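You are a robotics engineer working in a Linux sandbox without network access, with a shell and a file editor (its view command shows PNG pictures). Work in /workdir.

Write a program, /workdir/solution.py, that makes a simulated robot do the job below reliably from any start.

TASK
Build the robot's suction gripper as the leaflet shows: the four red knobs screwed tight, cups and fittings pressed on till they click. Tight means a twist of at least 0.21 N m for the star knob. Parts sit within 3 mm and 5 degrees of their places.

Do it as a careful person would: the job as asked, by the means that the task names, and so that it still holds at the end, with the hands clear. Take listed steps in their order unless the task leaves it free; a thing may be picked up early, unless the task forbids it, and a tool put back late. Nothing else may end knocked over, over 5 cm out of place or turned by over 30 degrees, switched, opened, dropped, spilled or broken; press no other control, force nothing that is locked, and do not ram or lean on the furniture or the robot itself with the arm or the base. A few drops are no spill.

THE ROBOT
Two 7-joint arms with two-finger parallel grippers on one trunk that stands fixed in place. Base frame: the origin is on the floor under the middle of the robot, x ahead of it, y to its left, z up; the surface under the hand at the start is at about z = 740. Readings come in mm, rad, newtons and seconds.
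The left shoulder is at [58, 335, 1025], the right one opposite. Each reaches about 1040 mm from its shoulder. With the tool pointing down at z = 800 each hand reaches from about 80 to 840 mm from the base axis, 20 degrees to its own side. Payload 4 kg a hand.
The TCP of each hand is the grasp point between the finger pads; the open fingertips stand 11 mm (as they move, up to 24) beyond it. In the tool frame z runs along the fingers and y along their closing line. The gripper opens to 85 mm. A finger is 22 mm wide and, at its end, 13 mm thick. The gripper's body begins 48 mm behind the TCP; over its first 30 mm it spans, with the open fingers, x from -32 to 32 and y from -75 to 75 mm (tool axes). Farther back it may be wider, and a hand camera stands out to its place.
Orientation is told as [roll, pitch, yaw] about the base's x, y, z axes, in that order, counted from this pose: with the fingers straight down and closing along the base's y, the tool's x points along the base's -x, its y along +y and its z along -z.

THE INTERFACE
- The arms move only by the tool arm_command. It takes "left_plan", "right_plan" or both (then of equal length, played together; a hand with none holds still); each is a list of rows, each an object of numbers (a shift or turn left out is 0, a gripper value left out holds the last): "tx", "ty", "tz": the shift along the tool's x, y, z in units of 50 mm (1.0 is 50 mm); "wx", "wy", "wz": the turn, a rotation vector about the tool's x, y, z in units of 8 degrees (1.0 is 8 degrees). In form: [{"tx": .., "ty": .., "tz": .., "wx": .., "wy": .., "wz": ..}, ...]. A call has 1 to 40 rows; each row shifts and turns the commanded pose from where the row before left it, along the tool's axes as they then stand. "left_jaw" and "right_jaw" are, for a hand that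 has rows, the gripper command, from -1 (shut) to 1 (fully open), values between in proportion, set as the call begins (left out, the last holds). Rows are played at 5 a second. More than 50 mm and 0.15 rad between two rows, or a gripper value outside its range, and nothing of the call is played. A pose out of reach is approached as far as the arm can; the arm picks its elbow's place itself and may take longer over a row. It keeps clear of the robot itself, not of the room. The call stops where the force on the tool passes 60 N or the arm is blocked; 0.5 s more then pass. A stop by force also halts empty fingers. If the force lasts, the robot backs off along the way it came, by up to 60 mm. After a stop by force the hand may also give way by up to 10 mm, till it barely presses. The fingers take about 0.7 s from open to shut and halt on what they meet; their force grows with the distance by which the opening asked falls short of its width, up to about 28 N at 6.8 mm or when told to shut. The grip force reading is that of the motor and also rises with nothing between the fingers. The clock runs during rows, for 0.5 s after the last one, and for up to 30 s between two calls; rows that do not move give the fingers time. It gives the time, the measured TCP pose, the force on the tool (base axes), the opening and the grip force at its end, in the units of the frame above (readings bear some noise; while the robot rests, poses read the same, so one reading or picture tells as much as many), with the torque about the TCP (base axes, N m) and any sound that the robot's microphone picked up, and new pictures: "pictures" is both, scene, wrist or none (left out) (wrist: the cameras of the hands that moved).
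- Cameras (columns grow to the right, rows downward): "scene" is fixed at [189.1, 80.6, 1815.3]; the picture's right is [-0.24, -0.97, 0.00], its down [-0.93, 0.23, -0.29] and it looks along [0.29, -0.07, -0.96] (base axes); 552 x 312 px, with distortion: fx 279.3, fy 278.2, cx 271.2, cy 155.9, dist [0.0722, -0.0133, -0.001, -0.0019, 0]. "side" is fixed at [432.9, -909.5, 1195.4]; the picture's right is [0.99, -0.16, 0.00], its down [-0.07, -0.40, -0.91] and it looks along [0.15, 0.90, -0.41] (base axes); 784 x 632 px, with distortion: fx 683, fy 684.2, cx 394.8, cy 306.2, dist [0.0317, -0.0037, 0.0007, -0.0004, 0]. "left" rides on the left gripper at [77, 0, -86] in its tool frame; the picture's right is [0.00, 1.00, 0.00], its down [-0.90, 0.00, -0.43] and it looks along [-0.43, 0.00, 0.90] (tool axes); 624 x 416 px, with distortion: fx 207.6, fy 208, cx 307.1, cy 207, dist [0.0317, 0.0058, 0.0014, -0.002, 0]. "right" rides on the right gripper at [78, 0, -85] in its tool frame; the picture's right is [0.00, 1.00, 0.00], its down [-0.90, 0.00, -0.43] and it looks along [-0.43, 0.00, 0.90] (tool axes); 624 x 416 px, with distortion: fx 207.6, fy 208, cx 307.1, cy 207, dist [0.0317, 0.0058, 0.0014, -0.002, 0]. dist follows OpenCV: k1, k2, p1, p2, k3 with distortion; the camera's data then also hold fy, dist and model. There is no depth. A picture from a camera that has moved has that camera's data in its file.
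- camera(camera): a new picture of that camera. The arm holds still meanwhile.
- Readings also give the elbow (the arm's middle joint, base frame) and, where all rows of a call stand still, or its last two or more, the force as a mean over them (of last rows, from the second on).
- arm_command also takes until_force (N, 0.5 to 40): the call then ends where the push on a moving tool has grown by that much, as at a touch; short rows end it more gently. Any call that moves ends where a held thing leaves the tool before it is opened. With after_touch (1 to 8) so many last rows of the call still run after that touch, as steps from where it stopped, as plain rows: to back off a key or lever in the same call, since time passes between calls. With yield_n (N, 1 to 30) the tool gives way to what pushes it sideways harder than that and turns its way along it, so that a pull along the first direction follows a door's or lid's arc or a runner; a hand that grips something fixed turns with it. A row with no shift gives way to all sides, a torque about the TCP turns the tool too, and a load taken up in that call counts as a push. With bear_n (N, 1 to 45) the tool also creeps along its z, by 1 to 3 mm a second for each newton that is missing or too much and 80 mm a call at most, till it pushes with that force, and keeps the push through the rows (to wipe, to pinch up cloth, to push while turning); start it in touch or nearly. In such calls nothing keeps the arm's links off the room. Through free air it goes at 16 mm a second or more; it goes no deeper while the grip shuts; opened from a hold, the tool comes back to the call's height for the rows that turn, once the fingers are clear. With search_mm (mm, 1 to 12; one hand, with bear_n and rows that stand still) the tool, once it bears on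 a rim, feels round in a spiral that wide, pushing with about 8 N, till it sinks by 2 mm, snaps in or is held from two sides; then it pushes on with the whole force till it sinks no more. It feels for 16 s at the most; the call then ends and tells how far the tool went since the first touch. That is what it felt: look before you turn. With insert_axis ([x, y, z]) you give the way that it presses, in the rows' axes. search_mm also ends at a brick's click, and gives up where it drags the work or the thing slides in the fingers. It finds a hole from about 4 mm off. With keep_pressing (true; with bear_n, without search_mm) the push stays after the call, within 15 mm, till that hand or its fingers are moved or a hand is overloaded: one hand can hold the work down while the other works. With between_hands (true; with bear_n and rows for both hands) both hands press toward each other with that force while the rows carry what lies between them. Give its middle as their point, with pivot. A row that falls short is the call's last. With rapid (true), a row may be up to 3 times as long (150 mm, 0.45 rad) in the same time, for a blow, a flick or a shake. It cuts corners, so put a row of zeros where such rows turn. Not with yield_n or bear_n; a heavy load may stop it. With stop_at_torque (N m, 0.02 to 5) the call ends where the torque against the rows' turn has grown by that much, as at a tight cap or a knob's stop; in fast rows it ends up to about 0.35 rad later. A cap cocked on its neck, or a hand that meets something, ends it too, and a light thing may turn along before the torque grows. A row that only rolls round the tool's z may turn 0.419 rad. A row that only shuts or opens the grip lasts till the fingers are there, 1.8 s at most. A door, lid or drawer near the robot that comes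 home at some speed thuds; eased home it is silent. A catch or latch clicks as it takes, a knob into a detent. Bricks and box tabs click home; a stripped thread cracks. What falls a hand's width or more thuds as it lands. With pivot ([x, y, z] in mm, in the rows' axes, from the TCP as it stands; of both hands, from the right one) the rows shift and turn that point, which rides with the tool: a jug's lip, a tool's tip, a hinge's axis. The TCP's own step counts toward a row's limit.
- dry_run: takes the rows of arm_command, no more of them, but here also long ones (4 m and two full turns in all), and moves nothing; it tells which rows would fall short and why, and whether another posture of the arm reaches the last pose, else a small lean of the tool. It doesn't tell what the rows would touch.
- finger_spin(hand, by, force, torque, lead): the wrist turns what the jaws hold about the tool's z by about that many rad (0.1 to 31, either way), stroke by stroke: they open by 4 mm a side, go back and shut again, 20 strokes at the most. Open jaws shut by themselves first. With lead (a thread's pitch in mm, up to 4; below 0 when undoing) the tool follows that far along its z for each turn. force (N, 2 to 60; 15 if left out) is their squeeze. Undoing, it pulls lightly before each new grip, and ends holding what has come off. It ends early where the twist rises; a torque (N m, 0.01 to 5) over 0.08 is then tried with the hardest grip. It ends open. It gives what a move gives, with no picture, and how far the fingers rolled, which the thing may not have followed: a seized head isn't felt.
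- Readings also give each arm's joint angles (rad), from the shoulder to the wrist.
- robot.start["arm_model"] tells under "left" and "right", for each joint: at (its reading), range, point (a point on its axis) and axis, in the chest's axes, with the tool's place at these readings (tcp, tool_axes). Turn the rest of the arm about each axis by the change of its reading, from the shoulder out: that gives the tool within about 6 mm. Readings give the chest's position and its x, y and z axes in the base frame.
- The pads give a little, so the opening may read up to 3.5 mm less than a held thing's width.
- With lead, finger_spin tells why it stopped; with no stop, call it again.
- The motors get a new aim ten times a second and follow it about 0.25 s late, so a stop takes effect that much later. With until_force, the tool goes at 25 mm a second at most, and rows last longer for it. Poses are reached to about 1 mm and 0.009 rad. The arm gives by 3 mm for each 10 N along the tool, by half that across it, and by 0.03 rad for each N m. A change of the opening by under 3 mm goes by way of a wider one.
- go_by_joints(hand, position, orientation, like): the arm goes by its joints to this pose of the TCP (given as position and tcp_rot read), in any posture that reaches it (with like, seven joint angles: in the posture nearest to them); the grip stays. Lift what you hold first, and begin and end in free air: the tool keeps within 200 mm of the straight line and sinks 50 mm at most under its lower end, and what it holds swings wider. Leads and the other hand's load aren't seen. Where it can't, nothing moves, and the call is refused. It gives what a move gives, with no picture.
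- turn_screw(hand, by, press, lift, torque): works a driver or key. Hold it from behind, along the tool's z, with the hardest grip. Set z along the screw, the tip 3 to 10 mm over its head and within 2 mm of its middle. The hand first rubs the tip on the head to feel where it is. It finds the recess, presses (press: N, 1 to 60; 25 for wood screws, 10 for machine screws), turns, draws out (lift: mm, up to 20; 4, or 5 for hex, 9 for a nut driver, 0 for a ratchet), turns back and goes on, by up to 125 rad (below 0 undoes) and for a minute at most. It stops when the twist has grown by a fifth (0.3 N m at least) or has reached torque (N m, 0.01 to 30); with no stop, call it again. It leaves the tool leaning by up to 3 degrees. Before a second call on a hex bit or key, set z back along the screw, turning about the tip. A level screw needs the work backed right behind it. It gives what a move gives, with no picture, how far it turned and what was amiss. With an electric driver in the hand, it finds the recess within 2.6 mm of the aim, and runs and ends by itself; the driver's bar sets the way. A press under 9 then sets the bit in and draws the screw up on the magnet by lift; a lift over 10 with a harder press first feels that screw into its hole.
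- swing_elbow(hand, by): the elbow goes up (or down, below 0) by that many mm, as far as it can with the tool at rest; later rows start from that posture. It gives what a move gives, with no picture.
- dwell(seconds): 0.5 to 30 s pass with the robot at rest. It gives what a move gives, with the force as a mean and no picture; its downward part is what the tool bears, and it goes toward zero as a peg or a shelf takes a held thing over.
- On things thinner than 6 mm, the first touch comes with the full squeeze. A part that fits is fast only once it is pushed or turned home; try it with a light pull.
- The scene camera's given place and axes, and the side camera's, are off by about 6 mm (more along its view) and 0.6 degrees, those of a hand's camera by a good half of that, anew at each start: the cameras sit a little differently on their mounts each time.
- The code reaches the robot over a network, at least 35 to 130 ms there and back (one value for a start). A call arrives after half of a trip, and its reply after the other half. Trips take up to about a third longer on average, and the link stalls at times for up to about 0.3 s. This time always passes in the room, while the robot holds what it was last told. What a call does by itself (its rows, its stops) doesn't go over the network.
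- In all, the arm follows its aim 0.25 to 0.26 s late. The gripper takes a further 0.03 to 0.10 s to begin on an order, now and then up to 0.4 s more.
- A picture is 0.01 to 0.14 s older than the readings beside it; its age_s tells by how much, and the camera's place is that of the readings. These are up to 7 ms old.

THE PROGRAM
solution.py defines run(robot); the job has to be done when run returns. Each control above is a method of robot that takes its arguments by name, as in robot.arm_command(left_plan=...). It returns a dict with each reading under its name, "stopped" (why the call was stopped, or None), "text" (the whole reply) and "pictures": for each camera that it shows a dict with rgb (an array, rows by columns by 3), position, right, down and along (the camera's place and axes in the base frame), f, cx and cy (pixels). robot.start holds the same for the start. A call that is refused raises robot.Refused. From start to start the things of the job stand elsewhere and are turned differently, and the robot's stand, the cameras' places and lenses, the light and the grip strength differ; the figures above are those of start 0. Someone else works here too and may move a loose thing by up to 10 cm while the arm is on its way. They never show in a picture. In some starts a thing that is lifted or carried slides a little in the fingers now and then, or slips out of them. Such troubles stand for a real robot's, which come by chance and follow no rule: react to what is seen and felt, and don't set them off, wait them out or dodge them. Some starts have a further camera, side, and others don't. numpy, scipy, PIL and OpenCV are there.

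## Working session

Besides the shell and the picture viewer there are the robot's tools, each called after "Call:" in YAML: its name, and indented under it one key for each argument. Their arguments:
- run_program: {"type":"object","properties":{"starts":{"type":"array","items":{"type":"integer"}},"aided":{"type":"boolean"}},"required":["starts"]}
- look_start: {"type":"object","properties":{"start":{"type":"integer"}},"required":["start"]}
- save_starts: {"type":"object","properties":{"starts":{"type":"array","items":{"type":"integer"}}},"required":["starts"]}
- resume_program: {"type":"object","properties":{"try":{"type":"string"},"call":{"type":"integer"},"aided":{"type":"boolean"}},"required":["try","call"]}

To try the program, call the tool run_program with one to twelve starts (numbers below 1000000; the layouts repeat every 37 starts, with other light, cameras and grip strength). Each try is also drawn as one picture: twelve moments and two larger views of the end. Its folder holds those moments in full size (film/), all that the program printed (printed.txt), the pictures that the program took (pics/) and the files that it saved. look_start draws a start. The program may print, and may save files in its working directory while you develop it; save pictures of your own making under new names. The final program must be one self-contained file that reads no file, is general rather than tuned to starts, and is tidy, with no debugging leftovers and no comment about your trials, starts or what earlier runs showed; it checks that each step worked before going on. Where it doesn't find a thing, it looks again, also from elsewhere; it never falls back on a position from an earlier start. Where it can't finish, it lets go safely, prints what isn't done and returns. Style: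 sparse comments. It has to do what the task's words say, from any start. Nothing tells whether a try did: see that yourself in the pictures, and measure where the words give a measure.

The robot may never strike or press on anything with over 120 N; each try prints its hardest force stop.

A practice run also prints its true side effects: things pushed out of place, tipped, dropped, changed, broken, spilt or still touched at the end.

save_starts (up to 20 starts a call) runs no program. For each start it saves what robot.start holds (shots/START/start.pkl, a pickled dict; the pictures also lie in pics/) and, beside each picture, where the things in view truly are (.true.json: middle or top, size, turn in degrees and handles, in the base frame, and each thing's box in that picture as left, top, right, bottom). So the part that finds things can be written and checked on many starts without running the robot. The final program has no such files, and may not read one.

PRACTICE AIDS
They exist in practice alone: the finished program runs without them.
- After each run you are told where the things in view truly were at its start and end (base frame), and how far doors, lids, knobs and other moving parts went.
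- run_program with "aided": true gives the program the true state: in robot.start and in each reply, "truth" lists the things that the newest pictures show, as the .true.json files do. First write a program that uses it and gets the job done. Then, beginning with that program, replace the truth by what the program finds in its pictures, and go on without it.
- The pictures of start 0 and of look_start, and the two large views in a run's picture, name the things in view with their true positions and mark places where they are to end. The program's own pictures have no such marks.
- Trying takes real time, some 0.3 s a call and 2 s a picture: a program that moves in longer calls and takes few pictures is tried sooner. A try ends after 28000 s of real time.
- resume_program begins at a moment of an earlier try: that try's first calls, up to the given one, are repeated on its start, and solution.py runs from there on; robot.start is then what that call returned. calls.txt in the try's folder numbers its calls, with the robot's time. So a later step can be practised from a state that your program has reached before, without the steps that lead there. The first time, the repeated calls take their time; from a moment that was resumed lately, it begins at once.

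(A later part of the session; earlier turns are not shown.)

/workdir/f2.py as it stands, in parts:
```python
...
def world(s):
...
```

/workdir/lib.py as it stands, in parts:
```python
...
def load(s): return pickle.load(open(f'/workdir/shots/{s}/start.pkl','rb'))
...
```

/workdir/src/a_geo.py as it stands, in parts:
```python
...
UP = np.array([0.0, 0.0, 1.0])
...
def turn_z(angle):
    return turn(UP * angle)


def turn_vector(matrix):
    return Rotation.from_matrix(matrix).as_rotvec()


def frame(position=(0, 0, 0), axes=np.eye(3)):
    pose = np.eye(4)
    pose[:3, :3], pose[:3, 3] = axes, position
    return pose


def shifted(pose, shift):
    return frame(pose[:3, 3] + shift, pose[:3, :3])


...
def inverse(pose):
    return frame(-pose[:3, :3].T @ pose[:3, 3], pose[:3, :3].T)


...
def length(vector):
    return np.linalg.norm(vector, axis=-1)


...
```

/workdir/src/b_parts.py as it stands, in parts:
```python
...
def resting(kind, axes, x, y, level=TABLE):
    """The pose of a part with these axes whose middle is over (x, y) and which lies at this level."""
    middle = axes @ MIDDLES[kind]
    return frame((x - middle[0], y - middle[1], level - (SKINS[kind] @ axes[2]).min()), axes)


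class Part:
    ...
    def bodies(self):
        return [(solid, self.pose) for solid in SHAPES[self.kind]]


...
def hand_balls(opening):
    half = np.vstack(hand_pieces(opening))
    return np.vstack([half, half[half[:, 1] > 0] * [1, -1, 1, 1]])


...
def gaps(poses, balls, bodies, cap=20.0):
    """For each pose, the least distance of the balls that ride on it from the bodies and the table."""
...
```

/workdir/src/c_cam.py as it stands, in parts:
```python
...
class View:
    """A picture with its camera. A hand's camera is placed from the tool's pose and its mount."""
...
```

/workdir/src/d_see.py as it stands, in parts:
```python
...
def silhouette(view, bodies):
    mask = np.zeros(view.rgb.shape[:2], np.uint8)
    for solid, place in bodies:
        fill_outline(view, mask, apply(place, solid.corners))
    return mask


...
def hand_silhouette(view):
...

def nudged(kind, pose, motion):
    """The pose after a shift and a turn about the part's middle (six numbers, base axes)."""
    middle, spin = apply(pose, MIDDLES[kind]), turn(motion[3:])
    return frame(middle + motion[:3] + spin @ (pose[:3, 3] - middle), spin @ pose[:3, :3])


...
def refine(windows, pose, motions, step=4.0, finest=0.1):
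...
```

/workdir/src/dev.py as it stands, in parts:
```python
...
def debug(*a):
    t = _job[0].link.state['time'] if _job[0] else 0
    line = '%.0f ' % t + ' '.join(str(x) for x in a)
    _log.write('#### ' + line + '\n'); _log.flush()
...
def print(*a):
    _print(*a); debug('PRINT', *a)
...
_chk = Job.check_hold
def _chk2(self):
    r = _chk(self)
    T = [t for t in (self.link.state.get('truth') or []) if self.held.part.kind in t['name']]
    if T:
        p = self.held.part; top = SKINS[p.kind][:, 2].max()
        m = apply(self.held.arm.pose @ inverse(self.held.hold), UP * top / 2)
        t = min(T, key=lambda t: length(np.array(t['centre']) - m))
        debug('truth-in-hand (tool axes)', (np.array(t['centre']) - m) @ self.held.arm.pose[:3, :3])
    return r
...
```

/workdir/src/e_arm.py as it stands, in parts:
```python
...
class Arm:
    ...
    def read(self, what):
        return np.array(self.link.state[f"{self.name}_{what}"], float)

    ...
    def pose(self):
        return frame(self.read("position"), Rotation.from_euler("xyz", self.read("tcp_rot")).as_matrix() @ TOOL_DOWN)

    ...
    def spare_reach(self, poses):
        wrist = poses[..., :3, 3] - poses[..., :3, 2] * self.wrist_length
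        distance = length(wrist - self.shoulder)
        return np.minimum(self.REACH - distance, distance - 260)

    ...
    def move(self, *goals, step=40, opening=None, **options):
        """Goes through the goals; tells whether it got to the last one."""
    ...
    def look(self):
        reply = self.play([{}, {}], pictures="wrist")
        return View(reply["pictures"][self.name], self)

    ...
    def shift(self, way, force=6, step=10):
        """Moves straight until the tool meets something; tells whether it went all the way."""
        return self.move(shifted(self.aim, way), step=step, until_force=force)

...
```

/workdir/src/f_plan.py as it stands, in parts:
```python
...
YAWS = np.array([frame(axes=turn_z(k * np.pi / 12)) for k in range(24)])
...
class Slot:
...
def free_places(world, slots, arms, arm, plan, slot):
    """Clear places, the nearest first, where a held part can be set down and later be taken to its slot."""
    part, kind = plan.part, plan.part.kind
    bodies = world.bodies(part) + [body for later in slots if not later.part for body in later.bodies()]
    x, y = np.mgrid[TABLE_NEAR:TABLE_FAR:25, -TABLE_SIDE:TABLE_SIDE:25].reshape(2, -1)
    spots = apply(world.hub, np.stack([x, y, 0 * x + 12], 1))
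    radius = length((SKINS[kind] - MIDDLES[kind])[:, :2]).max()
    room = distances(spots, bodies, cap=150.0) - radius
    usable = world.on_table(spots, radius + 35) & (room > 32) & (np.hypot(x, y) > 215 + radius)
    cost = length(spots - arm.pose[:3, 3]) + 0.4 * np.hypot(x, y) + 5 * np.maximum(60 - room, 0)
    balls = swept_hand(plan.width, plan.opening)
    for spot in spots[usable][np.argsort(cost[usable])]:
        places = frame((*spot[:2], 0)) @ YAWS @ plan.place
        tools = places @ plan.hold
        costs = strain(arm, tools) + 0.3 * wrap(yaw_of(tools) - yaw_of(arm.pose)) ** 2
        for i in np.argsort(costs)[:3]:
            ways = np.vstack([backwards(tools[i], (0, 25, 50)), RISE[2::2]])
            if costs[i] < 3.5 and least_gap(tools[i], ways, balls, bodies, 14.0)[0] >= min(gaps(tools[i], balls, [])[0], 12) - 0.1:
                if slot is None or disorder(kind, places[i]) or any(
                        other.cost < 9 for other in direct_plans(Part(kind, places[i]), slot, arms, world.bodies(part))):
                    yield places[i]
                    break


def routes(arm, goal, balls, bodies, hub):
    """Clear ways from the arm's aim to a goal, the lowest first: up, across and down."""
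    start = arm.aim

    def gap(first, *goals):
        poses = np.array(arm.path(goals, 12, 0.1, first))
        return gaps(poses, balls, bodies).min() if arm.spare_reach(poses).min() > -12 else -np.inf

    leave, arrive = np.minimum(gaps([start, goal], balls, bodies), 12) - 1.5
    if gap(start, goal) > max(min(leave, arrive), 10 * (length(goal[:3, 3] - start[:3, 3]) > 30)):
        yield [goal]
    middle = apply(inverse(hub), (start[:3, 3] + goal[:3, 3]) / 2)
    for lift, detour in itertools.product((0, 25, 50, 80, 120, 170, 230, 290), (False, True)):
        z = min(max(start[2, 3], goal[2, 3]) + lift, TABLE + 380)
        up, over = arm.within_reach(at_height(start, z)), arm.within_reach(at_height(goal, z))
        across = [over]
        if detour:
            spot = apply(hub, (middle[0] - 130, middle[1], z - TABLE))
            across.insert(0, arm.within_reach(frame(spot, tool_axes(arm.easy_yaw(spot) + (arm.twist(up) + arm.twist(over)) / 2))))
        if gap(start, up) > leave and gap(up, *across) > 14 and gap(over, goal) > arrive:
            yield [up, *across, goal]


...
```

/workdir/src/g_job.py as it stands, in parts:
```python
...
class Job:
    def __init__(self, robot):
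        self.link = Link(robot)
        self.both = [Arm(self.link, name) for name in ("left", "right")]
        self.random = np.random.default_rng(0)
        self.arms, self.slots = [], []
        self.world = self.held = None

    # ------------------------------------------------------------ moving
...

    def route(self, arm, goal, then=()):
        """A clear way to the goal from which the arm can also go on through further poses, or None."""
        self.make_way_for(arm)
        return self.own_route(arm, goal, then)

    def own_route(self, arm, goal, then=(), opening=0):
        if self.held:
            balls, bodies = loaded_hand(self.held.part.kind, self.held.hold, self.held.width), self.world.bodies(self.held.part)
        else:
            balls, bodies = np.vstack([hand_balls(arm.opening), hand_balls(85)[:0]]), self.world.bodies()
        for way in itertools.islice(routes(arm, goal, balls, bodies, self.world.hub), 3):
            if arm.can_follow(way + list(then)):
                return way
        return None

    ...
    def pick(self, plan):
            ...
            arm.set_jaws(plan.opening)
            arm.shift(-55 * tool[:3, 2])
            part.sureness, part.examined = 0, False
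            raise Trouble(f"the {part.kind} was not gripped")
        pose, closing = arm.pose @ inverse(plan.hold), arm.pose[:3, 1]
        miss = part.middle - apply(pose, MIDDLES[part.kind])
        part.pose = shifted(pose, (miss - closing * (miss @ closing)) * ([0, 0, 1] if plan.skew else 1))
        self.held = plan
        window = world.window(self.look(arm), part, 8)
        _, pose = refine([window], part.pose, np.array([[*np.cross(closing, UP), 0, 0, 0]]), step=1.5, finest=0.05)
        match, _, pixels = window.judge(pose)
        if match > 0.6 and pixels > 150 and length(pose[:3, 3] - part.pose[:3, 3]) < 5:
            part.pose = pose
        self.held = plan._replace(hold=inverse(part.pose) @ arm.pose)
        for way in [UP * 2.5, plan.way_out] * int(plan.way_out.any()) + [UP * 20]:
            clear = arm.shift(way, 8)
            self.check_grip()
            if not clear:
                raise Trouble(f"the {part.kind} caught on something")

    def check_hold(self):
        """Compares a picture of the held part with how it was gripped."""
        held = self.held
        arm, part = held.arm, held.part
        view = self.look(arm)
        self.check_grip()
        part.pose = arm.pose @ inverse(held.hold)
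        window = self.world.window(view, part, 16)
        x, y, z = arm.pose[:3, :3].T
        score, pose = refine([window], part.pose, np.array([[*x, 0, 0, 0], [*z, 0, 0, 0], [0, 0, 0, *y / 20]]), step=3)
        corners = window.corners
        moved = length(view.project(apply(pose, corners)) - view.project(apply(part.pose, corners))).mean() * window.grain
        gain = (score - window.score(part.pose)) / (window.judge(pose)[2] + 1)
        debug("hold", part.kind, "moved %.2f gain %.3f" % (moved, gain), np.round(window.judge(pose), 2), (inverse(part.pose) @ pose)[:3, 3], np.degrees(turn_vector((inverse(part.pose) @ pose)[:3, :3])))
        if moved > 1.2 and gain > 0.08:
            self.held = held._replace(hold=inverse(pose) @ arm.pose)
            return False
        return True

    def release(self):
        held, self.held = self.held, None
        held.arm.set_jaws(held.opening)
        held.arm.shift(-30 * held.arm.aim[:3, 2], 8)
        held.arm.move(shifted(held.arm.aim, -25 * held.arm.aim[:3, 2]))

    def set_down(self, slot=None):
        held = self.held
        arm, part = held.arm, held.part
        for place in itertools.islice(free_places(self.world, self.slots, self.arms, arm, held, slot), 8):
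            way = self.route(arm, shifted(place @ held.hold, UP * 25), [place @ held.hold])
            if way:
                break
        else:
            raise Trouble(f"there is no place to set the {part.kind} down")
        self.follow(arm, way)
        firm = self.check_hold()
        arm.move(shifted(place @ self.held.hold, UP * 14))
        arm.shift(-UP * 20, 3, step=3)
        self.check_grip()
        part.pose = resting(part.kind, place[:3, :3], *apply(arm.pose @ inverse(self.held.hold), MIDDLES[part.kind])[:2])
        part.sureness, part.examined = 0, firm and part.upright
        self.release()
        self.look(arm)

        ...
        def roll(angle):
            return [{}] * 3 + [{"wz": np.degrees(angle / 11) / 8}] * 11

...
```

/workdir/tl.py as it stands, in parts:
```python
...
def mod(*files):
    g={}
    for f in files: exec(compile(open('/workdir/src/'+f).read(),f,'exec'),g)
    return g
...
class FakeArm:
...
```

Call:
run_program:
  starts: [24,20]
  aided: true

```text
start 24: the program ran to its end; ended at 636 s after 351 calls; force stops 0; side effects: none; picture: runs/017_start24/film.png
truly, at the start (base frame, mm): gripper boom middle [538.0, 432.0, 755.0], turned 84.0 degrees; gripper boom middle [324.0, 349.0, 755.0], turned -56.0 degrees; gripper boom middle [342.0, 233.0, 755.0], turned 37.0 degrees; gripper boom middle [596.0, 304.0, 755.0], turned 26.0 degrees; star knob middle [271.0, 157.0, 750.0], turned -127.0 degrees; bellows cup middle [451.0, -62.0, 755.0], turned -13.0 degrees; star knob middle [625.0, -8.0, 750.0], turned -170.0 degrees; bellows cup middle [533.0, -143.0, 755.0], turned 91.0 degrees; star knob middle [498.0, 276.0, 750.0], turned 104.0 degrees; bellows cup middle [585.0, -289.0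, 755.0], turned -97.0 degrees; star knob middle [319.0, 499.0, 750.0], turned -13.0 degrees; bellows cup middle [277.0, -124.0, 755.0], turned 26.0 degrees; vacuum filter middle [533.0, 83.0, 761.0], turned 49.0 degrees; vacuum ejector middle [391.0, -156.0, 760.0], turned 1.0 degrees; exhaust silencer middle [365.0, -287.0, 759.0], turned -104.0 degrees; panel sensor middle [431.0, -203.0, 763.0], turned 172.0 degrees
truly, at the end (base frame, mm): gripper boom middle [538.0, 432.0, 755.0], turned 84.0 degrees; gripper boom middle [324.0, 349.0, 755.0], turned -56.0 degrees; gripper boom middle [343.0, 234.0, 755.0], turned 40.0 degrees; gripper boom middle [596.0, 304.0, 755.0], turned 26.0 degrees; star knob middle [271.0, 157.0, 750.0], turned -127.0 degrees; bellows cup middle [451.0, -62.0, 755.0], turned -13.0 degrees; star knob middle [625.0, -8.0, 750.0], turned -170.0 degrees; bellows cup middle [533.0, -143.0, 755.0], turned 91.0 degrees; star knob middle [498.0, 276.0, 750.0], turned 104.0 degrees; bellows cup middle [585.0, -289.0, 755.0], turned -97.0 degrees; star knob middle [319.0, 499.0, 750.0], turned -13.0 degrees; bellows cup middle [277.0, -124.0, 755.0], turned 26.0 degrees; vacuum filter middle [533.0, 83.0, 761.0], turned 49.0 degrees; vacuum ejector middle [391.0, -156.0, 760.0], turned 1.0 degrees; exhaust silencer middle [365.0, -287.0, 759.0], turned -104.0 degrees; panel sensor middle [431.0, -203.0, 763.0], turned 172.0 degrees
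there is no clear way for the arm; trying again.
there is no place to set the boom down.
there is no place to set the boom down.
there is no clear way for the arm; trying again.
there is no place to set the boom down.
there is no place to set the boom down.
there is no clear way for the arm; trying again.
there is no place to set the boom down.
there is no place to set the boom down.
there is no clear way for the arm; trying again.
there is no place to set the boom down.
there is no place to set the boom down.
there is no clear way for the arm; trying again.
there is no place to set the boom down.
there is no place to set the boom down.
there is no clear way for the arm; trying again.
there is no place to set the boom down.
there is no place to set the boom down.
there is no clear way for the arm; trying again.
there is no place to set the boom down.
there is no place to set the boom down.
there is no clear way for the arm; trying again.
there is no place to set the boom down.
there is no place to set the boom down.
there is no clear way for the arm; trying again.
there is no place to set the boom down.
there is no place to set the boom down.
there is no clear way for the arm; trying again.
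there is no place to set the boom down.
there is no place to set the boom down.
there is no clear way for the arm; trying again.
there is no place to set the boom down.
there is no place to set the boom down.
there is no clear way for the arm; trying again.
there is no place to set the boom down.
there is no place to set the boom down.
there is no clear way for the arm; trying again.
there is no place to set the boom down.
there is no place to set the boom down.
there is no clear way for the arm; trying again.
there is no place to set the boom down.
there is no place to set the boom down.
Stopping: a boom could not be fitted.
Not fitted: boom, boom, boom, boom, knob, knob, knob, knob, cup, cup, cup, cup, filter, ejector, silencer, sensor.
real 748 sim 636 cpu 147

start 20: the program ran to its end; ended at 195 s after 88 calls; force stops 0; side effects: none; picture: runs/017_start20/film.png
truly, at the start (base frame, mm): gripper boom middle [426.0, 162.0, 755.0], turned -97.0 degrees; gripper boom middle [517.0, 221.0, 755.0], turned -51.0 degrees; gripper boom middle [713.0, 209.0, 755.0], turned 119.0 degrees; gripper boom middle [594.0, 386.0, 755.0], turned -164.0 degrees; star knob middle [489.0, 135.0, 750.0], turned -21.0 degrees; bellows cup middle [530.0, -397.0, 755.0], turned -77.0 degrees; star knob middle [621.0, 295.0, 750.0], turned 66.0 degrees; bellows cup middle [545.0, -510.0, 755.0], turned 90.0 degrees; star knob middle [627.0, 222.0, 750.0], turned 106.0 degrees; bellows cup middle [357.0, 45.0, 755.0], turned -161.0 degrees; star knob middle [664.0, -109.0, 750.0], turned 124.0 degrees; bellows cup middle [683.0, -213.0, 755.0], turned 125.0 degrees; vacuum filter middle [492.0, -253.0, 761.0], turned -138.0 degrees; vacuum ejector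 middle [453.0, -159.0, 760.0], turned -96.0 degrees; exhaust silencer middle [384.0, -112.0, 759.0], turned 174.0 degrees; panel sensor middle [581.0, -282.0, 763.0], turned 179.0 degrees
truly, at the end (base frame, mm): gripper boom middle [426.0, 162.0, 755.0], turned -97.0 degrees; gripper boom middle [510.0, -211.0, 751.0], turned -63.0 degrees; gripper boom middle [713.0, 209.0, 755.0], turned 119.0 degrees; gripper boom middle [594.0, 386.0, 755.0], turned -164.0 degrees; star knob middle [489.0, 135.0, 750.0], turned -21.0 degrees; bellows cup middle [530.0, -397.0, 755.0], turned -77.0 degrees; star knob middle [621.0, 295.0, 750.0], turned 66.0 degrees; bellows cup middle [545.0, -510.0, 755.0], turned 90.0 degrees; star knob middle [627.0, 222.0, 750.0], turned 106.0 degrees; bellows cup middle [357.0, 45.0, 755.0], turned -161.0 degrees; star knob middle [664.0, -109.0, 750.0], turned 124.0 degrees; bellows cup middle [683.0, -213.0, 755.0], turned 125.0 degrees; vacuum filter middle [483.0, -254.0, 761.0], turned -140.0 degrees; vacuum ejector middle [453.0, -159.0, 760.0], turned -96.0 degrees; exhaust silencer middle [355.0, -197.0, 759.0], turned 153.0 degrees; panel sensor middle [581.0, -282.0, 763.0], turned 179.0 degrees
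the boom slid in the fingers; trying again.
there is no clear way for the arm; trying again.
there is no clear way for the arm; trying again.
there is no clear way for the arm; trying again.
there is no clear way for the arm; trying again.
there is no clear way for the arm; trying again.
there is no clear way for the arm; trying again.
there is no clear way for the arm; trying again.
there is no clear way for the arm; trying again.
there is no clear way for the arm; trying again.
there is no clear way for the arm; trying again.
there is no clear way for the arm; trying again.
there is no clear way for the arm; trying again.
there is no clear way for the arm; trying again.
Stopping: a boom could not be fitted.
Not fitted: boom, boom, boom, boom, knob, knob, knob, knob, cup, cup, cup, cup, filter, ejector, silencer, sensor.
real 212 sim 195 cpu 37
```

```bash
cd /workdir; cat > lg.sh <<'E'
# lg.sh run from count : compact log
grep -n "" runs/$1/log.txt | sed -n "$2,+$3p" | sed -E 's/ arm_co//; s/; the commanded pose.*//; s/the force on the tool changed by as much as was asked/TOUCH/; s/\(left hand\)|\(right hand\)//; s/, /,/g' | cut -c1-${4:-210}
E
grep -n "####" runs/017_start20/log.txt | head -12; sh lg.sh 017_start20 1 0; sh lg.sh 017_start20 $(grep -n "#### .* pick" runs/017_start20/log.txt | head -1 | cut -d: -f1) 60 190
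```

```text
38:#### 92 step boom silencer [-125.33 -112.14   19.  ] blocked 1
43:#### 117 pick silencer right cost 0.2 lean 0 [0. 0. 0.]
54:#### 130 hold silencer moved 6.13 gain 0.156 [   0.92    0.62 1065.02] [ 2.1   2.1  18.25] [-20.43  20.43  -0.  ]
55:#### 130 truth-in-hand (tool axes) [-12.92  -0.37  16.48]
71:#### 148 settle silencer 1093.987797317146 0.0 1126.5716668762248 [0. 0. 1.] [-0.04 -0.02  1.  ] [array([   0.8,    1. , 1115.5]), array([   0.69,    1.  , 1080.58])]
72:#### 148 step boom boom [  6.96 220.82   9.4 ] blocked 0
77:#### 158 pick boom left cost 1.1 lean 0 [0. 0. 0.]
88:#### 173 hold boom moved 5.82 gain 0.094 [   0.93    0.27 1770.74] [-1.67  0.    6.36] [0.   9.21 0.  ]
89:#### 173 truth-in-hand (tool axes) [-1.5  -0.2   6.36]
90:#### 173 PRINT the boom slid in the fingers; trying again.
94:#### 178 hold boom moved 5.34 gain 0.216 [   0.88    0.7  3868.19] [ 1.64 -0.   -8.73] [-0.   -7.45  0.  ]
95:#### 178 truth-in-hand (tool axes) [ 0.31 -0.02 -2.53]
1:7.3 r n23 {} p[320.1,-560.5,1059.9] r[-0.004,-0.002,-2.717] F[-0.2,0.1,0.0] Tz0.01 w85.2 j[-0.6,0.1,0.1,1.7,-0.0,1.3,1.2] v0
43:#### 117 pick silencer right cost 0.2 lean 0 [0. 0. 0.]
44:119.4 r n1 {'right_jaw': -0.36} p[383.2,-111.2,836.6] r[-0.002,0.003,-2.356] F[0.6,0.5,0.0] Tz-0.01 w27.1 j[0.3,0.5,-0.4,2.0,0.3,0.7,-0.1] v16
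45:120.4 r n2 {'pictures': 'wrist'} p[383.3,-111.3,836.5] r[-0.002,0.003,-2.356] F[-1.1,-0.8,0.2] Tz0.02 w27.1 j[0.3,0.5,-0.4,2.0,0.3,0.7,-0.1] v16
46:121.6 r n1 {} p[383.3,-112.1,822.5] r[-0.002,0.002,-2.356] F[0.1,0.1,-0.8] Tz0.02 w27.1 j[0.3,0.6,-0.4,2.0,0.3,0.6,-0.1] v17
47:124.2 r n5 {'until_force': 6} p[384.0,-112.3,771.2] r[-0.002,0.002,-2.356] F[-0.2,0.3,1.0] Tz0.01 w27.1 j[0.4,0.7,-0.3,2.0,0.4,0.5,-0.2] v17
48:125.2 r n1 {'right_jaw': -1.0} p[384.0,-112.3,771.2] r[-0.002,0.002,-2.356] F[0.2,-0.6,-0.8] Tz-0.03 w17.7 j[0.4,0.7,-0.3,2.0,0.4,0.5,-0.2] v17
49:126.2 r n2 {'pictures': 'wrist'} p[384.0,-112.3,771.2] r[-0.002,0.002,-2.356] F[0.2,-0.3,0.0] Tz-0.01 w17.7 j[0.4,0.7,-0.3,2.0,0.4,0.5,-0.2] v17
50:127.8 r n2 {'until_force': 8} p[384.9,-112.3,792.0] r[-0.002,0.002,-2.356] F[-0.6,0.5,-0.1] Tz0.01 w17.7 j[0.4,0.6,-0.3,2.0,0.4,0.5,-0.1] v18
51:    | every row is in reach
52:129.2 r n3 {} p[348.9,-199.5,793.1] r[-0.002,0.005,-2.62] F[0.2,-0.1,0.3] Tz-0.01 w17.7 j[0.2,0.5,-0.2,2.3,0.3,0.4,-0.2] v18
53:130.2 r n2 {'pictures': 'wrist'} p[348.7,-199.6,792.8] r[0.0,0.002,-2.618] F[0.8,-0.2,-0.1] Tz0.01 w17.7 j[0.2,0.5,-0.2,2.3,0.3,0.4,-0.2] v18
54:#### 130 hold silencer moved 6.13 gain 0.156 [   0.92    0.62 1065.02] [ 2.1   2.1  18.25] [-20.43  20.43  -0.  ]
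55:#### 130 truth-in-hand (tool axes) [-12.92  -0.37  16.48]
56:131.8 r n4 {} p[345.3,-201.5,776.4] r[0.0,0.242,-2.618] F[0.0,0.2,0.1] Tz0.03 w17.7 j[0.4,0.5,0.1,2.5,0.4,-0.2,-0.3] v19
57:    | right hand out of reach,approached as far as the arm can: row 3 (row 3: joint 4 at its end (1 is at the shoulder); short by 9.0 mm and 0.122 rad)
58:133.2 r n7 {'until_force': 3} p[345.0,-202.4,772.3] r[0.0,0.242,-2.618] F[0.7,-0.4,1.0] Tz0.01 w17.7 j[0.4,0.5,0.1,2.5,0.4,-0.2,-0.2] v19
59:    | stopped in row 4 : TOUCH
60:134.1 r n1 {'right_jaw': -0.36} p[345.3,-201.4,772.3] r[0.0,0.242,-2.618] F[0.4,-0.1,-0.4] Tz0.0 w26.5 j[0.4,0.5,0.1,2.5,0.4,-0.2,-0.2] v19
61:135.9 r n3 {'until_force': 8} p[339.6,-205.9,801.8] r[0.0,0.242,-2.618] F[0.7,0.5,0.4] Tz0.02 w26.5 j[0.3,0.4,-0.0,2.5,0.4,-0.0,-0.3] v19
62:136.7 r n1 {} p[334.6,-208.2,826.7] r[0.002,0.242,-2.618] F[-0.6,-0.8,-0.6] Tz0.01 w26.5 j[0.2,0.3,-0.2,2.5,0.4,0.1,-0.3] v19
63:137.7 r n2 {'pictures': 'wrist'} p[334.5,-207.9,826.6] r[0.0,0.242,-2.618] F[0.2,0.8,0.0] Tz0.0 w26.5 j[0.2,0.3,-0.2,2.5,0.4,0.1,-0.3] v19
64:    | every row is in reach
65:141.3 r n12 {} p[365.6,-196.1,800.6] r[0.0,0.0,3.02] F[-0.2,-0.1,0.2] Tz0.01 w26.5 j[0.3,0.5,-0.1,2.2,0.1,0.4,-0.7] v20
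66:142.7 r n1 {'right_jaw': 1.0} p[365.6,-196.3,801.3] r[0.0,0.0,3.021] F[0.8,0.0,0.1] Tz-0.01 w85.2 j[0.3,0.5,-0.1,2.2,0.1,0.4,-0.7] v20
67:143.7 r n2 {'pictures': 'wrist'} p[365.6,-196.3,801.3] r[0.0,0.0,3.021] F[0.1,0.0,-0.4] Tz-0.02 w85.2 j[0.3,0.5,-0.1,2.2,0.1,0.4,-0.7] v20
68:    | every row is in reach
69:147.5 r n13 {} p[347.9,-156.0,801.4] r[0.058,-0.204,-1.834] F[0.3,0.8,-0.7] Tz0.0 w85.2 j[0.4,0.6,-0.4,2.1,0.6,0.7,0.1] v21
70:148.5 r n2 {'pictures': 'wrist'} p[347.9,-156.1,801.3] r[0.058,-0.204,-1.838] F[1.3,-0.4,0.8] Tz-0.01 w85.2 j[0.4,0.6,-0.4,2.1,0.6,0.7,0.1] v21
71:#### 148 settle silencer 1093.987797317146 0.0 1126.5716668762248 [0. 0. 1.] [-0.04 -0.02  1.  ] [array([   0.8,   1. ,1115.5]),array([   0.69,   1.  ,1080.58])]
72:#### 148 step boom boom [  6.96 220.82   9.4 ] blocked 0
73:    | every row is in reach
74:154.2 r n13 {} p[320.7,-562.0,1059.6] r[0.0,0.0,-2.712] F[0.5,0.1,0.3] Tz0.02 w85.2 j[-0.7,0.1,0.0,1.7,-0.0,1.3,1.2] v22
75:    | every row is in reach
76:158.0 l n12 {} p[524.3,211.5,834.4] r[-0.002,0.0,2.25] F[0.6,0.3,-0.3] Tz-0.02 w84.8 j[0.2,0.6,-0.1,1.7,0.1,0.8,0.6] v22
77:#### 158 pick boom left cost 1.1 lean 0 [0. 0. 0.]
78:159.9 l n1 {'left_jaw': -0.15} p[523.8,210.3,834.6] r[0.0,0.0,2.25] F[0.6,-0.4,-0.5] Tz0.0 w36.3 j[0.2,0.6,-0.1,1.7,0.1,0.8,0.6] v22
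79:160.9 l n2 {'pictures': 'wrist'} p[523.8,210.3,834.7] r[-0.002,0.002,2.25] F[0.5,1.2,-0.4] Tz-0.02 w36.3 j[0.2,0.6,-0.1,1.7,0.1,0.8,0.6] v22
80:162.5 l n1 {} p[524.1,211.1,820.0] r[0.0,0.0,2.25] F[0.3,0.0,-0.4] Tz0.01 w36.3 j[0.2,0.7,-0.1,1.7,0.1,0.8,0.6] v23
81:165.1 l n5 {'until_force': 6} p[524.6,212.8,770.7] r[0.0,0.0,2.25] F[-0.1,0.5,-0.1] Tz0.0 w36.3 j[0.2,0.8,-0.1,1.7,0.1,0.7,0.5] v23
82:166.3 l n1 {'left_jaw': -1.0} p[524.6,212.8,770.8] r[-0.002,0.0,2.25] F[-0.5,-0.3,0.7] Tz0.01 w22.1 j[0.2,0.8,-0.1,1.7,0.1,0.7,0.5] v23
83:167.2 l n2 {'pictures': 'wrist'} p[524.6,212.8,770.8] r[-0.002,0.0,2.25] F[0.7,0.1,0.0] Tz-0.02 w22.1 j[0.2,0.8,-0.1,1.7,0.1,0.7,0.5] v23
84:168.9 l n2 {'until_force': 8} p[524.1,211.9,790.9] r[0.0,0.0,2.25] F[-0.3,-0.2,-0.9] Tz0.02 w22.1 j[0.2,0.7,-0.1,1.7,0.1,0.7,0.5] v24
85:    | every row is in reach
86:172.2 l n13 {} p[596.7,87.3,871.1] r[0.002,0.0,-2.36] F[-0.3,0.0,-1.8] Tz0.03 w22.1 j[0.6,0.8,0.3,1.2,-0.3,1.2,-1.0] v24
87:173.2 l n2 {'pictures': 'wrist'} p[596.7,87.4,871.4] r[0.002,0.0,-2.36] F[-0.3,-0.1,0.1] Tz0.0 w22.1 j[0.6,0.8,0.3,1.2,-0.3,1.1,-1.0] v24
88:#### 173 hold boom moved 5.82 gain 0.094 [   0.93    0.27 1770.74] [-1.67  0.    6.36] [0.   9.21 0.  ]
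89:#### 173 truth-in-hand (tool axes) [-1.5  -0.2   6.36]
90:#### 173 PRINT the boom slid in the fingers; trying again.
91:    | every row is in reach
92:177.2 l n14 {} p[510.7,-243.7,848.8] r[0.002,0.157,2.362] F[0.3,0.1,-1.1] Tz0.0 w22.1 j[0.9,1.1,0.0,0.7,0.0,1.2,-0.1] v25
93:178.2 l n2 {'pictures': 'wrist'} p[510.8,-243.7,848.9] r[0.002,0.157,2.362] F[-0.6,-1.0,-1.4] Tz-0.01 w22.1 j[0.9,1.1,0.0,0.7,0.0,1.2,-0.1] v25
94:#### 178 hold boom moved 5.34 gain 0.216 [   0.88    0.7  3868.19] [ 1.64 -0.   -8.73] [-0.   -7.45  0.  ]
95:#### 178 truth-in-hand (tool axes) [ 0.31 -0.02 -2.53]
96:179.9 l n1 {} p[512.5,-247.0,845.5] r[0.0,0.033,2.358] F[-1.2,-0.8,-1.3] Tz0.0 w22.1 j[0.9,1.4,0.0,0.1,-0.0,1.7,-0.1] v26
97:181.8 l n7 {'until_force': 3} p[513.2,-246.9,824.5] r[0.0,0.032,2.358] F[0.2,0.2,-2.2] Tz0.01 w22.1 j[0.9,1.3,0.0,0.2,-0.0,1.6,-0.1] v26
98:182.8 l n1 {'left_jaw': -0.15} p[513.2,-246.9,824.7] r[0.0,0.032,2.358] F[0.2,0.1,0.5] Tz0.0 w36.4 j[0.9,1.3,0.0,0.2,-0.0,1.6,-0.1] v26
99:184.8 l n3 {'until_force': 8} p[511.1,-246.5,853.6] r[0.0,0.032,2.358] F[0.2,0.5,0.6] Tz-0.02 w36.4 j[0.9,1.4,0.0,0.0,-0.0,1.7,-0.1] v26
100:186.8 l n1 {} p[509.0,-245.3,870.4] r[-0.003,0.037,2.358] F[0.1,1.0,-0.6] Tz0.02 w36.4 j[0.9,1.3,0.1,0.0,-0.1,1.7,-0.1] v26
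101:    | left hand out of reach,approached as far as the arm can: row 1 (row 1: joint 4 at its end (1 is at the shoulder); short by 9.0 mm and 0.0 rad)
102:187.8 l n2 {'pictures': 'wrist'} p[509.0,-245.3,870.4] r[-0.003,0.037,2.358] F[-0.1,0.1,-0.7] Tz0.01 w36.4 j[0.9,1.3,0.1,0.0,-0.1,1.7,-0.1] v26
103:#### 188 PRINT there is no clear way for the arm; trying again.
```

```bash
cd /workdir; sh lg.sh 017_start24 $(grep -n "#### .* step" runs/017_start24/log.txt | head -1 | cut -d: -f1) 24 230
```

```text
38:#### 93 step boom boom [-66.98 133.51   9.4 ] blocked 0
39:    | every row is in reach
40:114.0 l n19 {} p[363.5,250.0,833.7] r[0.0,-0.199,-2.503] F[-0.3,0.8,0.1] Tz-0.02 w85.3 j[2.5,-0.7,2.2,2.1,0.5,0.8,-1.3] v16
41:#### 114 pick boom left cost 4.6 lean 11 [0. 0. 0.]
42:115.4 l n1 {'left_jaw': -0.15} p[363.5,250.0,834.0] r[0.002,-0.197,-2.505] F[-0.1,0.2,0.5] Tz-0.01 w35.9 j[2.5,-0.7,2.2,2.1,0.5,0.8,-1.3] v16
43:116.4 l n2 {'pictures': 'wrist'} p[363.5,250.0,834.0] r[0.002,-0.199,-2.505] F[0.7,1.1,0.3] Tz-0.03 w35.9 j[2.5,-0.7,2.2,2.1,0.5,0.8,-1.3] v16
44:117.7 l n1 {} p[362.4,248.7,819.4] r[0.0,-0.201,-2.505] F[0.1,0.5,0.2] Tz-0.01 w35.9 j[2.6,-0.7,2.2,2.2,0.6,0.7,-1.3] v17
45:120.2 l n5 {'until_force': 6} p[354.9,242.0,769.9] r[0.0,-0.201,-2.503] F[-0.5,-0.2,-0.6] Tz-0.03 w35.9 j[2.7,-0.8,2.4,2.2,0.7,0.6,-1.5] v17
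46:121.4 l n1 {'left_jaw': -1.0} p[354.9,241.9,769.8] r[0.0,-0.201,-2.505] F[0.4,0.5,-0.6] Tz-0.02 w21.9 j[2.7,-0.8,2.4,2.2,0.7,0.6,-1.5] v17
47:122.4 l n2 {'pictures': 'wrist'} p[354.9,241.9,769.8] r[0.0,-0.201,-2.505] F[0.5,-0.4,0.2] Tz-0.01 w21.9 j[2.7,-0.8,2.4,2.2,0.7,0.6,-1.5] v17
48:124.0 l n2 {'until_force': 8} p[355.1,243.4,790.0] r[0.0,-0.201,-2.503] F[0.0,0.3,-0.8] Tz-0.01 w21.9 j[2.6,-0.7,2.3,2.2,0.6,0.7,-1.4] v18
49:#### 124 PRINT there is no clear way for the arm; trying again.
50:#### 124 PRINT there is no place to set the boom down.
51:#### 124 PRINT there is no place to set the boom down.
52:128.6 l n6 {'until_force': 3} p[355.6,243.1,769.7] r[0.0,-0.203,-2.505] F[-0.7,-0.6,0.7] Tz0.0 w21.9 j[2.7,-0.8,2.4,2.2,0.7,0.6,-1.4] v18
53:    | stopped in row 4 : TOUCH
54:129.6 l n1 {'left_jaw': -0.15} p[355.7,243.1,769.7] r[0.0,-0.203,-2.505] F[0.2,0.3,0.0] Tz0.0 w36.6 j[2.7,-0.8,2.4,2.2,0.7,0.6,-1.4] v18
55:131.4 l n3 {'until_force': 8} p[360.6,246.7,799.7] r[0.002,-0.201,-2.505] F[0.6,-0.5,0.8] Tz0.0 w36.6 j[2.6,-0.7,2.3,2.2,0.6,0.7,-1.4] v18
56:132.2 l n1 {} p[365.5,250.3,822.6] r[0.002,-0.201,-2.505] F[-0.4,0.3,-0.1] Tz0.01 w36.6 j[2.6,-0.7,2.2,2.1,0.6,0.8,-1.3] v18
57:    | every row is in reach
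58:133.6 l n2 {} p[360.8,263.0,835.3] r[0.107,-0.218,-2.543] F[1.1,-0.2,-0.2] Tz0.0 w36.6 j[2.4,-0.7,2.1,2.2,0.5,0.7,-1.2] v18
59:134.8 l n1 {'left_jaw': 1.0} p[360.7,263.4,835.0] r[0.112,-0.225,-2.543] F[0.6,-0.2,-0.4] Tz0.03 w85.2 j[2.4,-0.7,2.1,2.2,0.5,0.7,-1.2] v18
60:135.8 l n2 {'pictures': 'wrist'} p[360.8,263.4,835.0] r[0.112,-0.225,-2.543] F[0.1,0.2,0.7] Tz0.01 w85.2 j[2.4,-0.7,2.1,2.2,0.5,0.7,-1.2] v18
61:    | every row is in reach
62:140.0 l n9 {} p[333.5,253.6,856.2] r[-0.003,0.002,2.866] F[0.1,-0.3,-1.1] Tz-0.02 w85.2 j[2.5,-0.6,1.9,2.3,0.8,0.8,-0.9] v19
```

```bash
cd /workdir; cat > sv.py <<'E'
# sv.py run cols scale crop(x0,y0,x1,y1|-) idx...
import sys,pickle,cv2,numpy as np
r,cols,sc,crop=sys.argv[1],int(sys.argv[2]),float(sys.argv[3]),sys.argv[4];ims=[]
for i in sys.argv[5:]:
    d=pickle.load(open(f'runs/{r}/v{int(i):03d}.pkl','rb'));im=d['pic']['rgb'][:,:,::-1].copy()
    if crop!='-': x0,y0,x1,y1=map(int,crop.split(','));im=im[y0:y1,x0:x1]
    im=cv2.resize(im,None,fx=sc,fy=sc,interpolation=cv2.INTER_CUBIC);cv2.putText(im,i,(4,16),0,.6,(0,255,255),2);ims.append(im)
while len(ims)%cols: ims.append(ims[0]*0)
cv2.imwrite('v/a.png',np.vstack([np.hstack(ims[k:k+cols]) for k in range(0,len(ims),cols)]))
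E
python sv.py 017_start20 3 1.6 190,90,430,330 17 18 19 23 24 25; python - <<'E'
from lib import *
st=load(24);print(np.round(st['arm_model']['left']['range'],2).tolist(), np.round(st['arm_model']['right']['range'],2).tolist())
for i in (17,18,19):
    d=pickle.load(open(f'runs/017_start20/v{i:03d}.pkl','rb'));print(d['tool'][:3,3],[t for t in d['truth'] if 'silen' in t['name']])
E
```

```text
[[-3.05, 3.05], [-2.2, 2.2], [-3.05, 3.05], [0.03, 2.53], [-3.05, 3.05], [-2.04, 2.04], [-3.05, 3.05]] [[-3.05, 3.05], [-2.2, 2.2], [-3.05, 3.05], [0.03, 2.53], [-3.05, 3.05], [-2.04, 2.04], [-3.05, 3.05]]
[ 384.  -112.3  771.2] [{'name': 'exhaust silencer', 'centre': [384.0, -112.0, 759.0], 'size': [18.0, 18.0, 38.0], 'yaw': 174.0, 'tilt': 0, 'foot_top_z': [740.0, 778.0]}]
[ 348.7 -199.6  792.8] [{'name': 'exhaust silencer', 'centre': [349.0, -199.0, 780.0], 'size': [18.0, 18.0, 38.0], 'yaw': 159.0, 'tilt': 0, 'foot_top_z': [761.0, 799.0]}]
[ 334.5 -207.9  826.6] [{'name': 'exhaust silencer', 'centre': [355.0, -197.0, 759.0], 'size': [18.0, 18.0, 38.0], 'yaw': 153.0, 'tilt': 0, 'foot_top_z': [740.0, 778.0]}]
```

View /workdir/v/a.png

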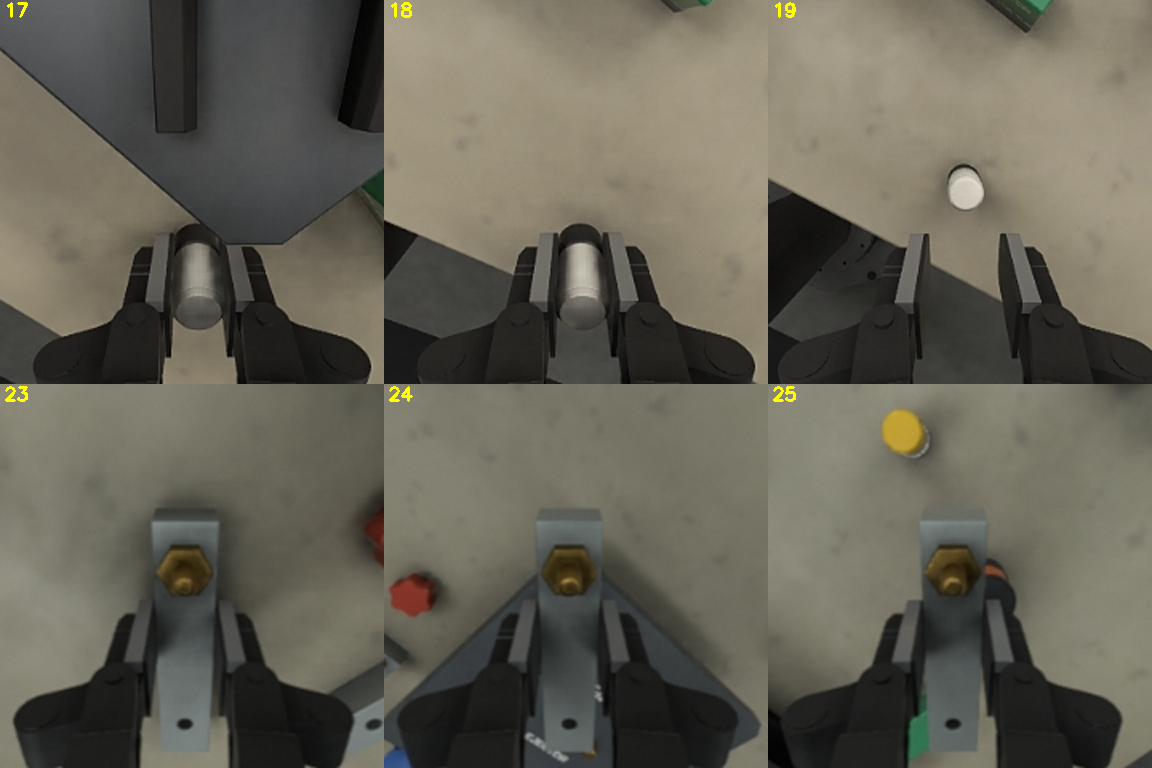

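```bash
cd /workdir; python - <<'E'
s=open('src/d_see.py').read()
s=s.replace('''def nudged(''','''def slid(before, after, part):
    """Whether a part that stood at its pose in the first picture has moved in the fingers by the second."""
    inside = cv2.erode(silhouette(before, part.bodies()), np.ones((3, 5), np.uint8)) > before.hand
    rows, columns = np.nonzero(inside)
    if len(rows) < 100:
        return False
    first, second = (cv2.GaussianBlur(np.log(view.rgb + 12.0), (0, 0), 0.8) for view in (before, after))
    first = first[rows, columns]
    y, x = (rows - rows.mean()) / 30, (columns - columns.mean()) / 30
    shading = np.stack([y ** i * x ** j for i in range(4) for j in range(3 - i // 2)], 1)

    def misfit(shift):
        moved = np.stack([map_coordinates(second[..., k], (rows + shift, columns), order=1, mode="nearest") for k in range(3)], 1)
        terms = np.hstack([moved, shading])
        return np.sqrt(np.mean((terms @ np.linalg.lstsq(terms, first, rcond=None)[0] - first) ** 2))

    shifts = np.arange(-12, 12.1, 0.5)
    misfits = np.array([misfit(shift) for shift in shifts])
    debug("slid", part.kind, len(rows), shifts[misfits.argmin()], np.round(misfits[[24, misfits.argmin(), 20, 28, 12, 36]] * 100, 1))
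    return abs(shifts[misfits.argmin()]) > 1.2 and misfit(0) > 1.15 * misfits.min() or misfit(0) > 0.85 * np.median(misfits)


def nudged(''')
open('src/d_see.py','w').write(s)
s=open('src/g_job.py').read()
s=s.replace('''        window = world.window(self.look(arm), part, 8)
''','''        view = self.look(arm)
        window = world.window(view, part, 8)
''')
s=s.replace('''        if match > 0.6 and pixels > 150 and''','''        debug("in-hand", part.kind, "match %.2f" % match, (pose[:3, 3] - part.pose[:3, 3]) @ arm.pose[:3, :3], "miss", miss @ arm.pose[:3, :3])
        if match > 0.8 and pixels > 150 and''')
s=s.replace('''        self.held = plan._replace(hold=inverse(part.pose) @ arm.pose)
''','''        self.held = plan._replace(hold=inverse(part.pose) @ arm.pose)
        self.as_gripped = view, Part(part.kind, part.pose)
''')
s=s.replace("        self.world = self.held = None\n","        self.world = self.held = self.as_gripped = None\n")
i=s.index("        part.pose = arm.pose @ inverse(held.hold)\n");j=s.index("    def release(")
s=s[:i]+'''        before, gripped = self.as_gripped
        if not slid(before, view, gripped):
            return True
        part.pose = arm.pose @ inverse(held.hold)
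        x, y, z = arm.pose[:3, :3].T
        _, part.pose = refine([self.world.window(view, part, 20)], part.pose, np.array([[*z, 0, 0, 0], [0, 0, 0, *y / 20]]), step=3)
        debug("refit", (inverse(arm.pose) @ part.pose @ held.hold)[:3, 3], np.degrees(turn_vector((inverse(arm.pose) @ part.pose @ held.hold)[:3, :3])))
        self.held = held._replace(hold=inverse(part.pose) @ arm.pose)
        self.as_gripped = view, Part(part.kind, part.pose)
        return False

'''+s[j:]
s=s.replace('''        arm.move(shifted(place @ self.held.hold, UP * 14))
        arm.shift(-UP * 20, 3, step=3)
''','''        arm.move(shifted(place @ self.held.hold, UP * 14), step=10, until_force=3)
        arm.shift(-UP * (20 if firm else 30), 3, step=3)
''')
s=s.replace("            balls, bodies = np.vstack([hand_balls(arm.opening), hand_balls(85)[:0]]), self.world.bodies()","            balls, bodies = hand_balls(arm.opening), self.world.bodies()").replace("then=(), opening=0)","then=())")
open('src/g_job.py','w').write(s)
s=open('src/f_plan.py').read()
s=s.replace("places = frame((*spot[:2], 0)) @ YAWS @ plan.place","places = frame((*spot[:2], 0)) @ YAWS @ resting(kind, plan.place[:3, :3], 0, 0)")
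s=s.replace('''    leave, arrive = np.minimum(gaps([start, goal], balls, bodies), 12) - 1.5
    if gap(start, goal) > max(min(leave, arrive), 10 * (length(goal[:3, 3] - start[:3, 3]) > 30)):''','''    leave, arrive = np.minimum(gaps([start, goal], balls, bodies), 3.5) - 1.5
    if gap(start, goal) > 14:''')
s=s.replace("    if gap(start, up) > leave and gap(up, *across) > 14 and gap(over, goal) > arrive:","    if gap(up, *across) > 14 and gap(start, up) > leave and gap(over, goal) > arrive:")
open('src/f_plan.py','w').write(s)
s=open('src/e_arm.py').read()
s=s.replace("distance - 260)","distance - 272)")
open('src/e_arm.py','w').write(s)
s=open('src/dev.py').read()
s=s.replace("    r = _chk(self)\n","    h = self.held.hold\n    r = _chk(self)\n").replace("inverse(self.held.hold), UP * top / 2","inverse(h), UP * top / 2")
open('src/dev.py','w').write(s)
E
cat > q2.py <<'E'
from tl import *
g=mod('a_geo.py','b_parts.py','c_cam.py','d_see.py');g['debug']=print;globals().update(g)
def V(r,i):
    d=pickle.load(open(f'runs/{r}/v{i:03d}.pkl','rb'));v=View(d['pic'],FakeArm(d));v.hand=hand_silhouette(v);return v,d
for r,a,bs,k in(('017_start20',17,[18],'silencer'),('017_start20',23,[24,25],'boom')):
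    v,d=V(r,a);t=min([t for t in d['truth'] if k in t['name']],key=lambda t:length(np.array(t['centre'])-v.tool[:3,3]))
    p=Part(k,resting(k,turn_z(np.radians(t['yaw'])),*t['centre'][:2]))
    for b in bs:
        u,_=V(r,b);print(slid(v,u,p));u.rgb=np.roll(u.rgb,-2,0);print(slid(v,u,p));u.rgb=np.roll(u.rgb,-20,0);print(slid(v,u,p))
E
python q2.py; sh mk.sh
```

```text
slid silencer 1373 0.0 [ 4.8  4.8  9.2 11.4 14.2 15.4]
False
slid silencer 1373 -2.0 [11.4  4.8  4.8 15.6 12.7 14.5]
True
slid silencer 1373 12.0 [15.7 12.8 15.7 15.8 15.7 15.4]
True
slid boom 4755 0.0 [13.6 13.6 16.2 17.6 20.3 22. ]
False
slid boom 4755 -2.0 [17.6 13.6 13.6 20.9 19.3 22.3]
True
slid boom 4755 0.5 [20.  20.  20.5 20.2 21.9 20.2]
True
slid boom 4755 0.0 [ 8.9  8.9 13.2 14.1 20.  21.7]
False
slid boom 4755 -2.0 [14.1  8.9  8.9 19.1 17.9 22.7]
True
slid boom 4755 2.5 [20.7 20.5 21.1 20.6 22.2 21. ]
True
```

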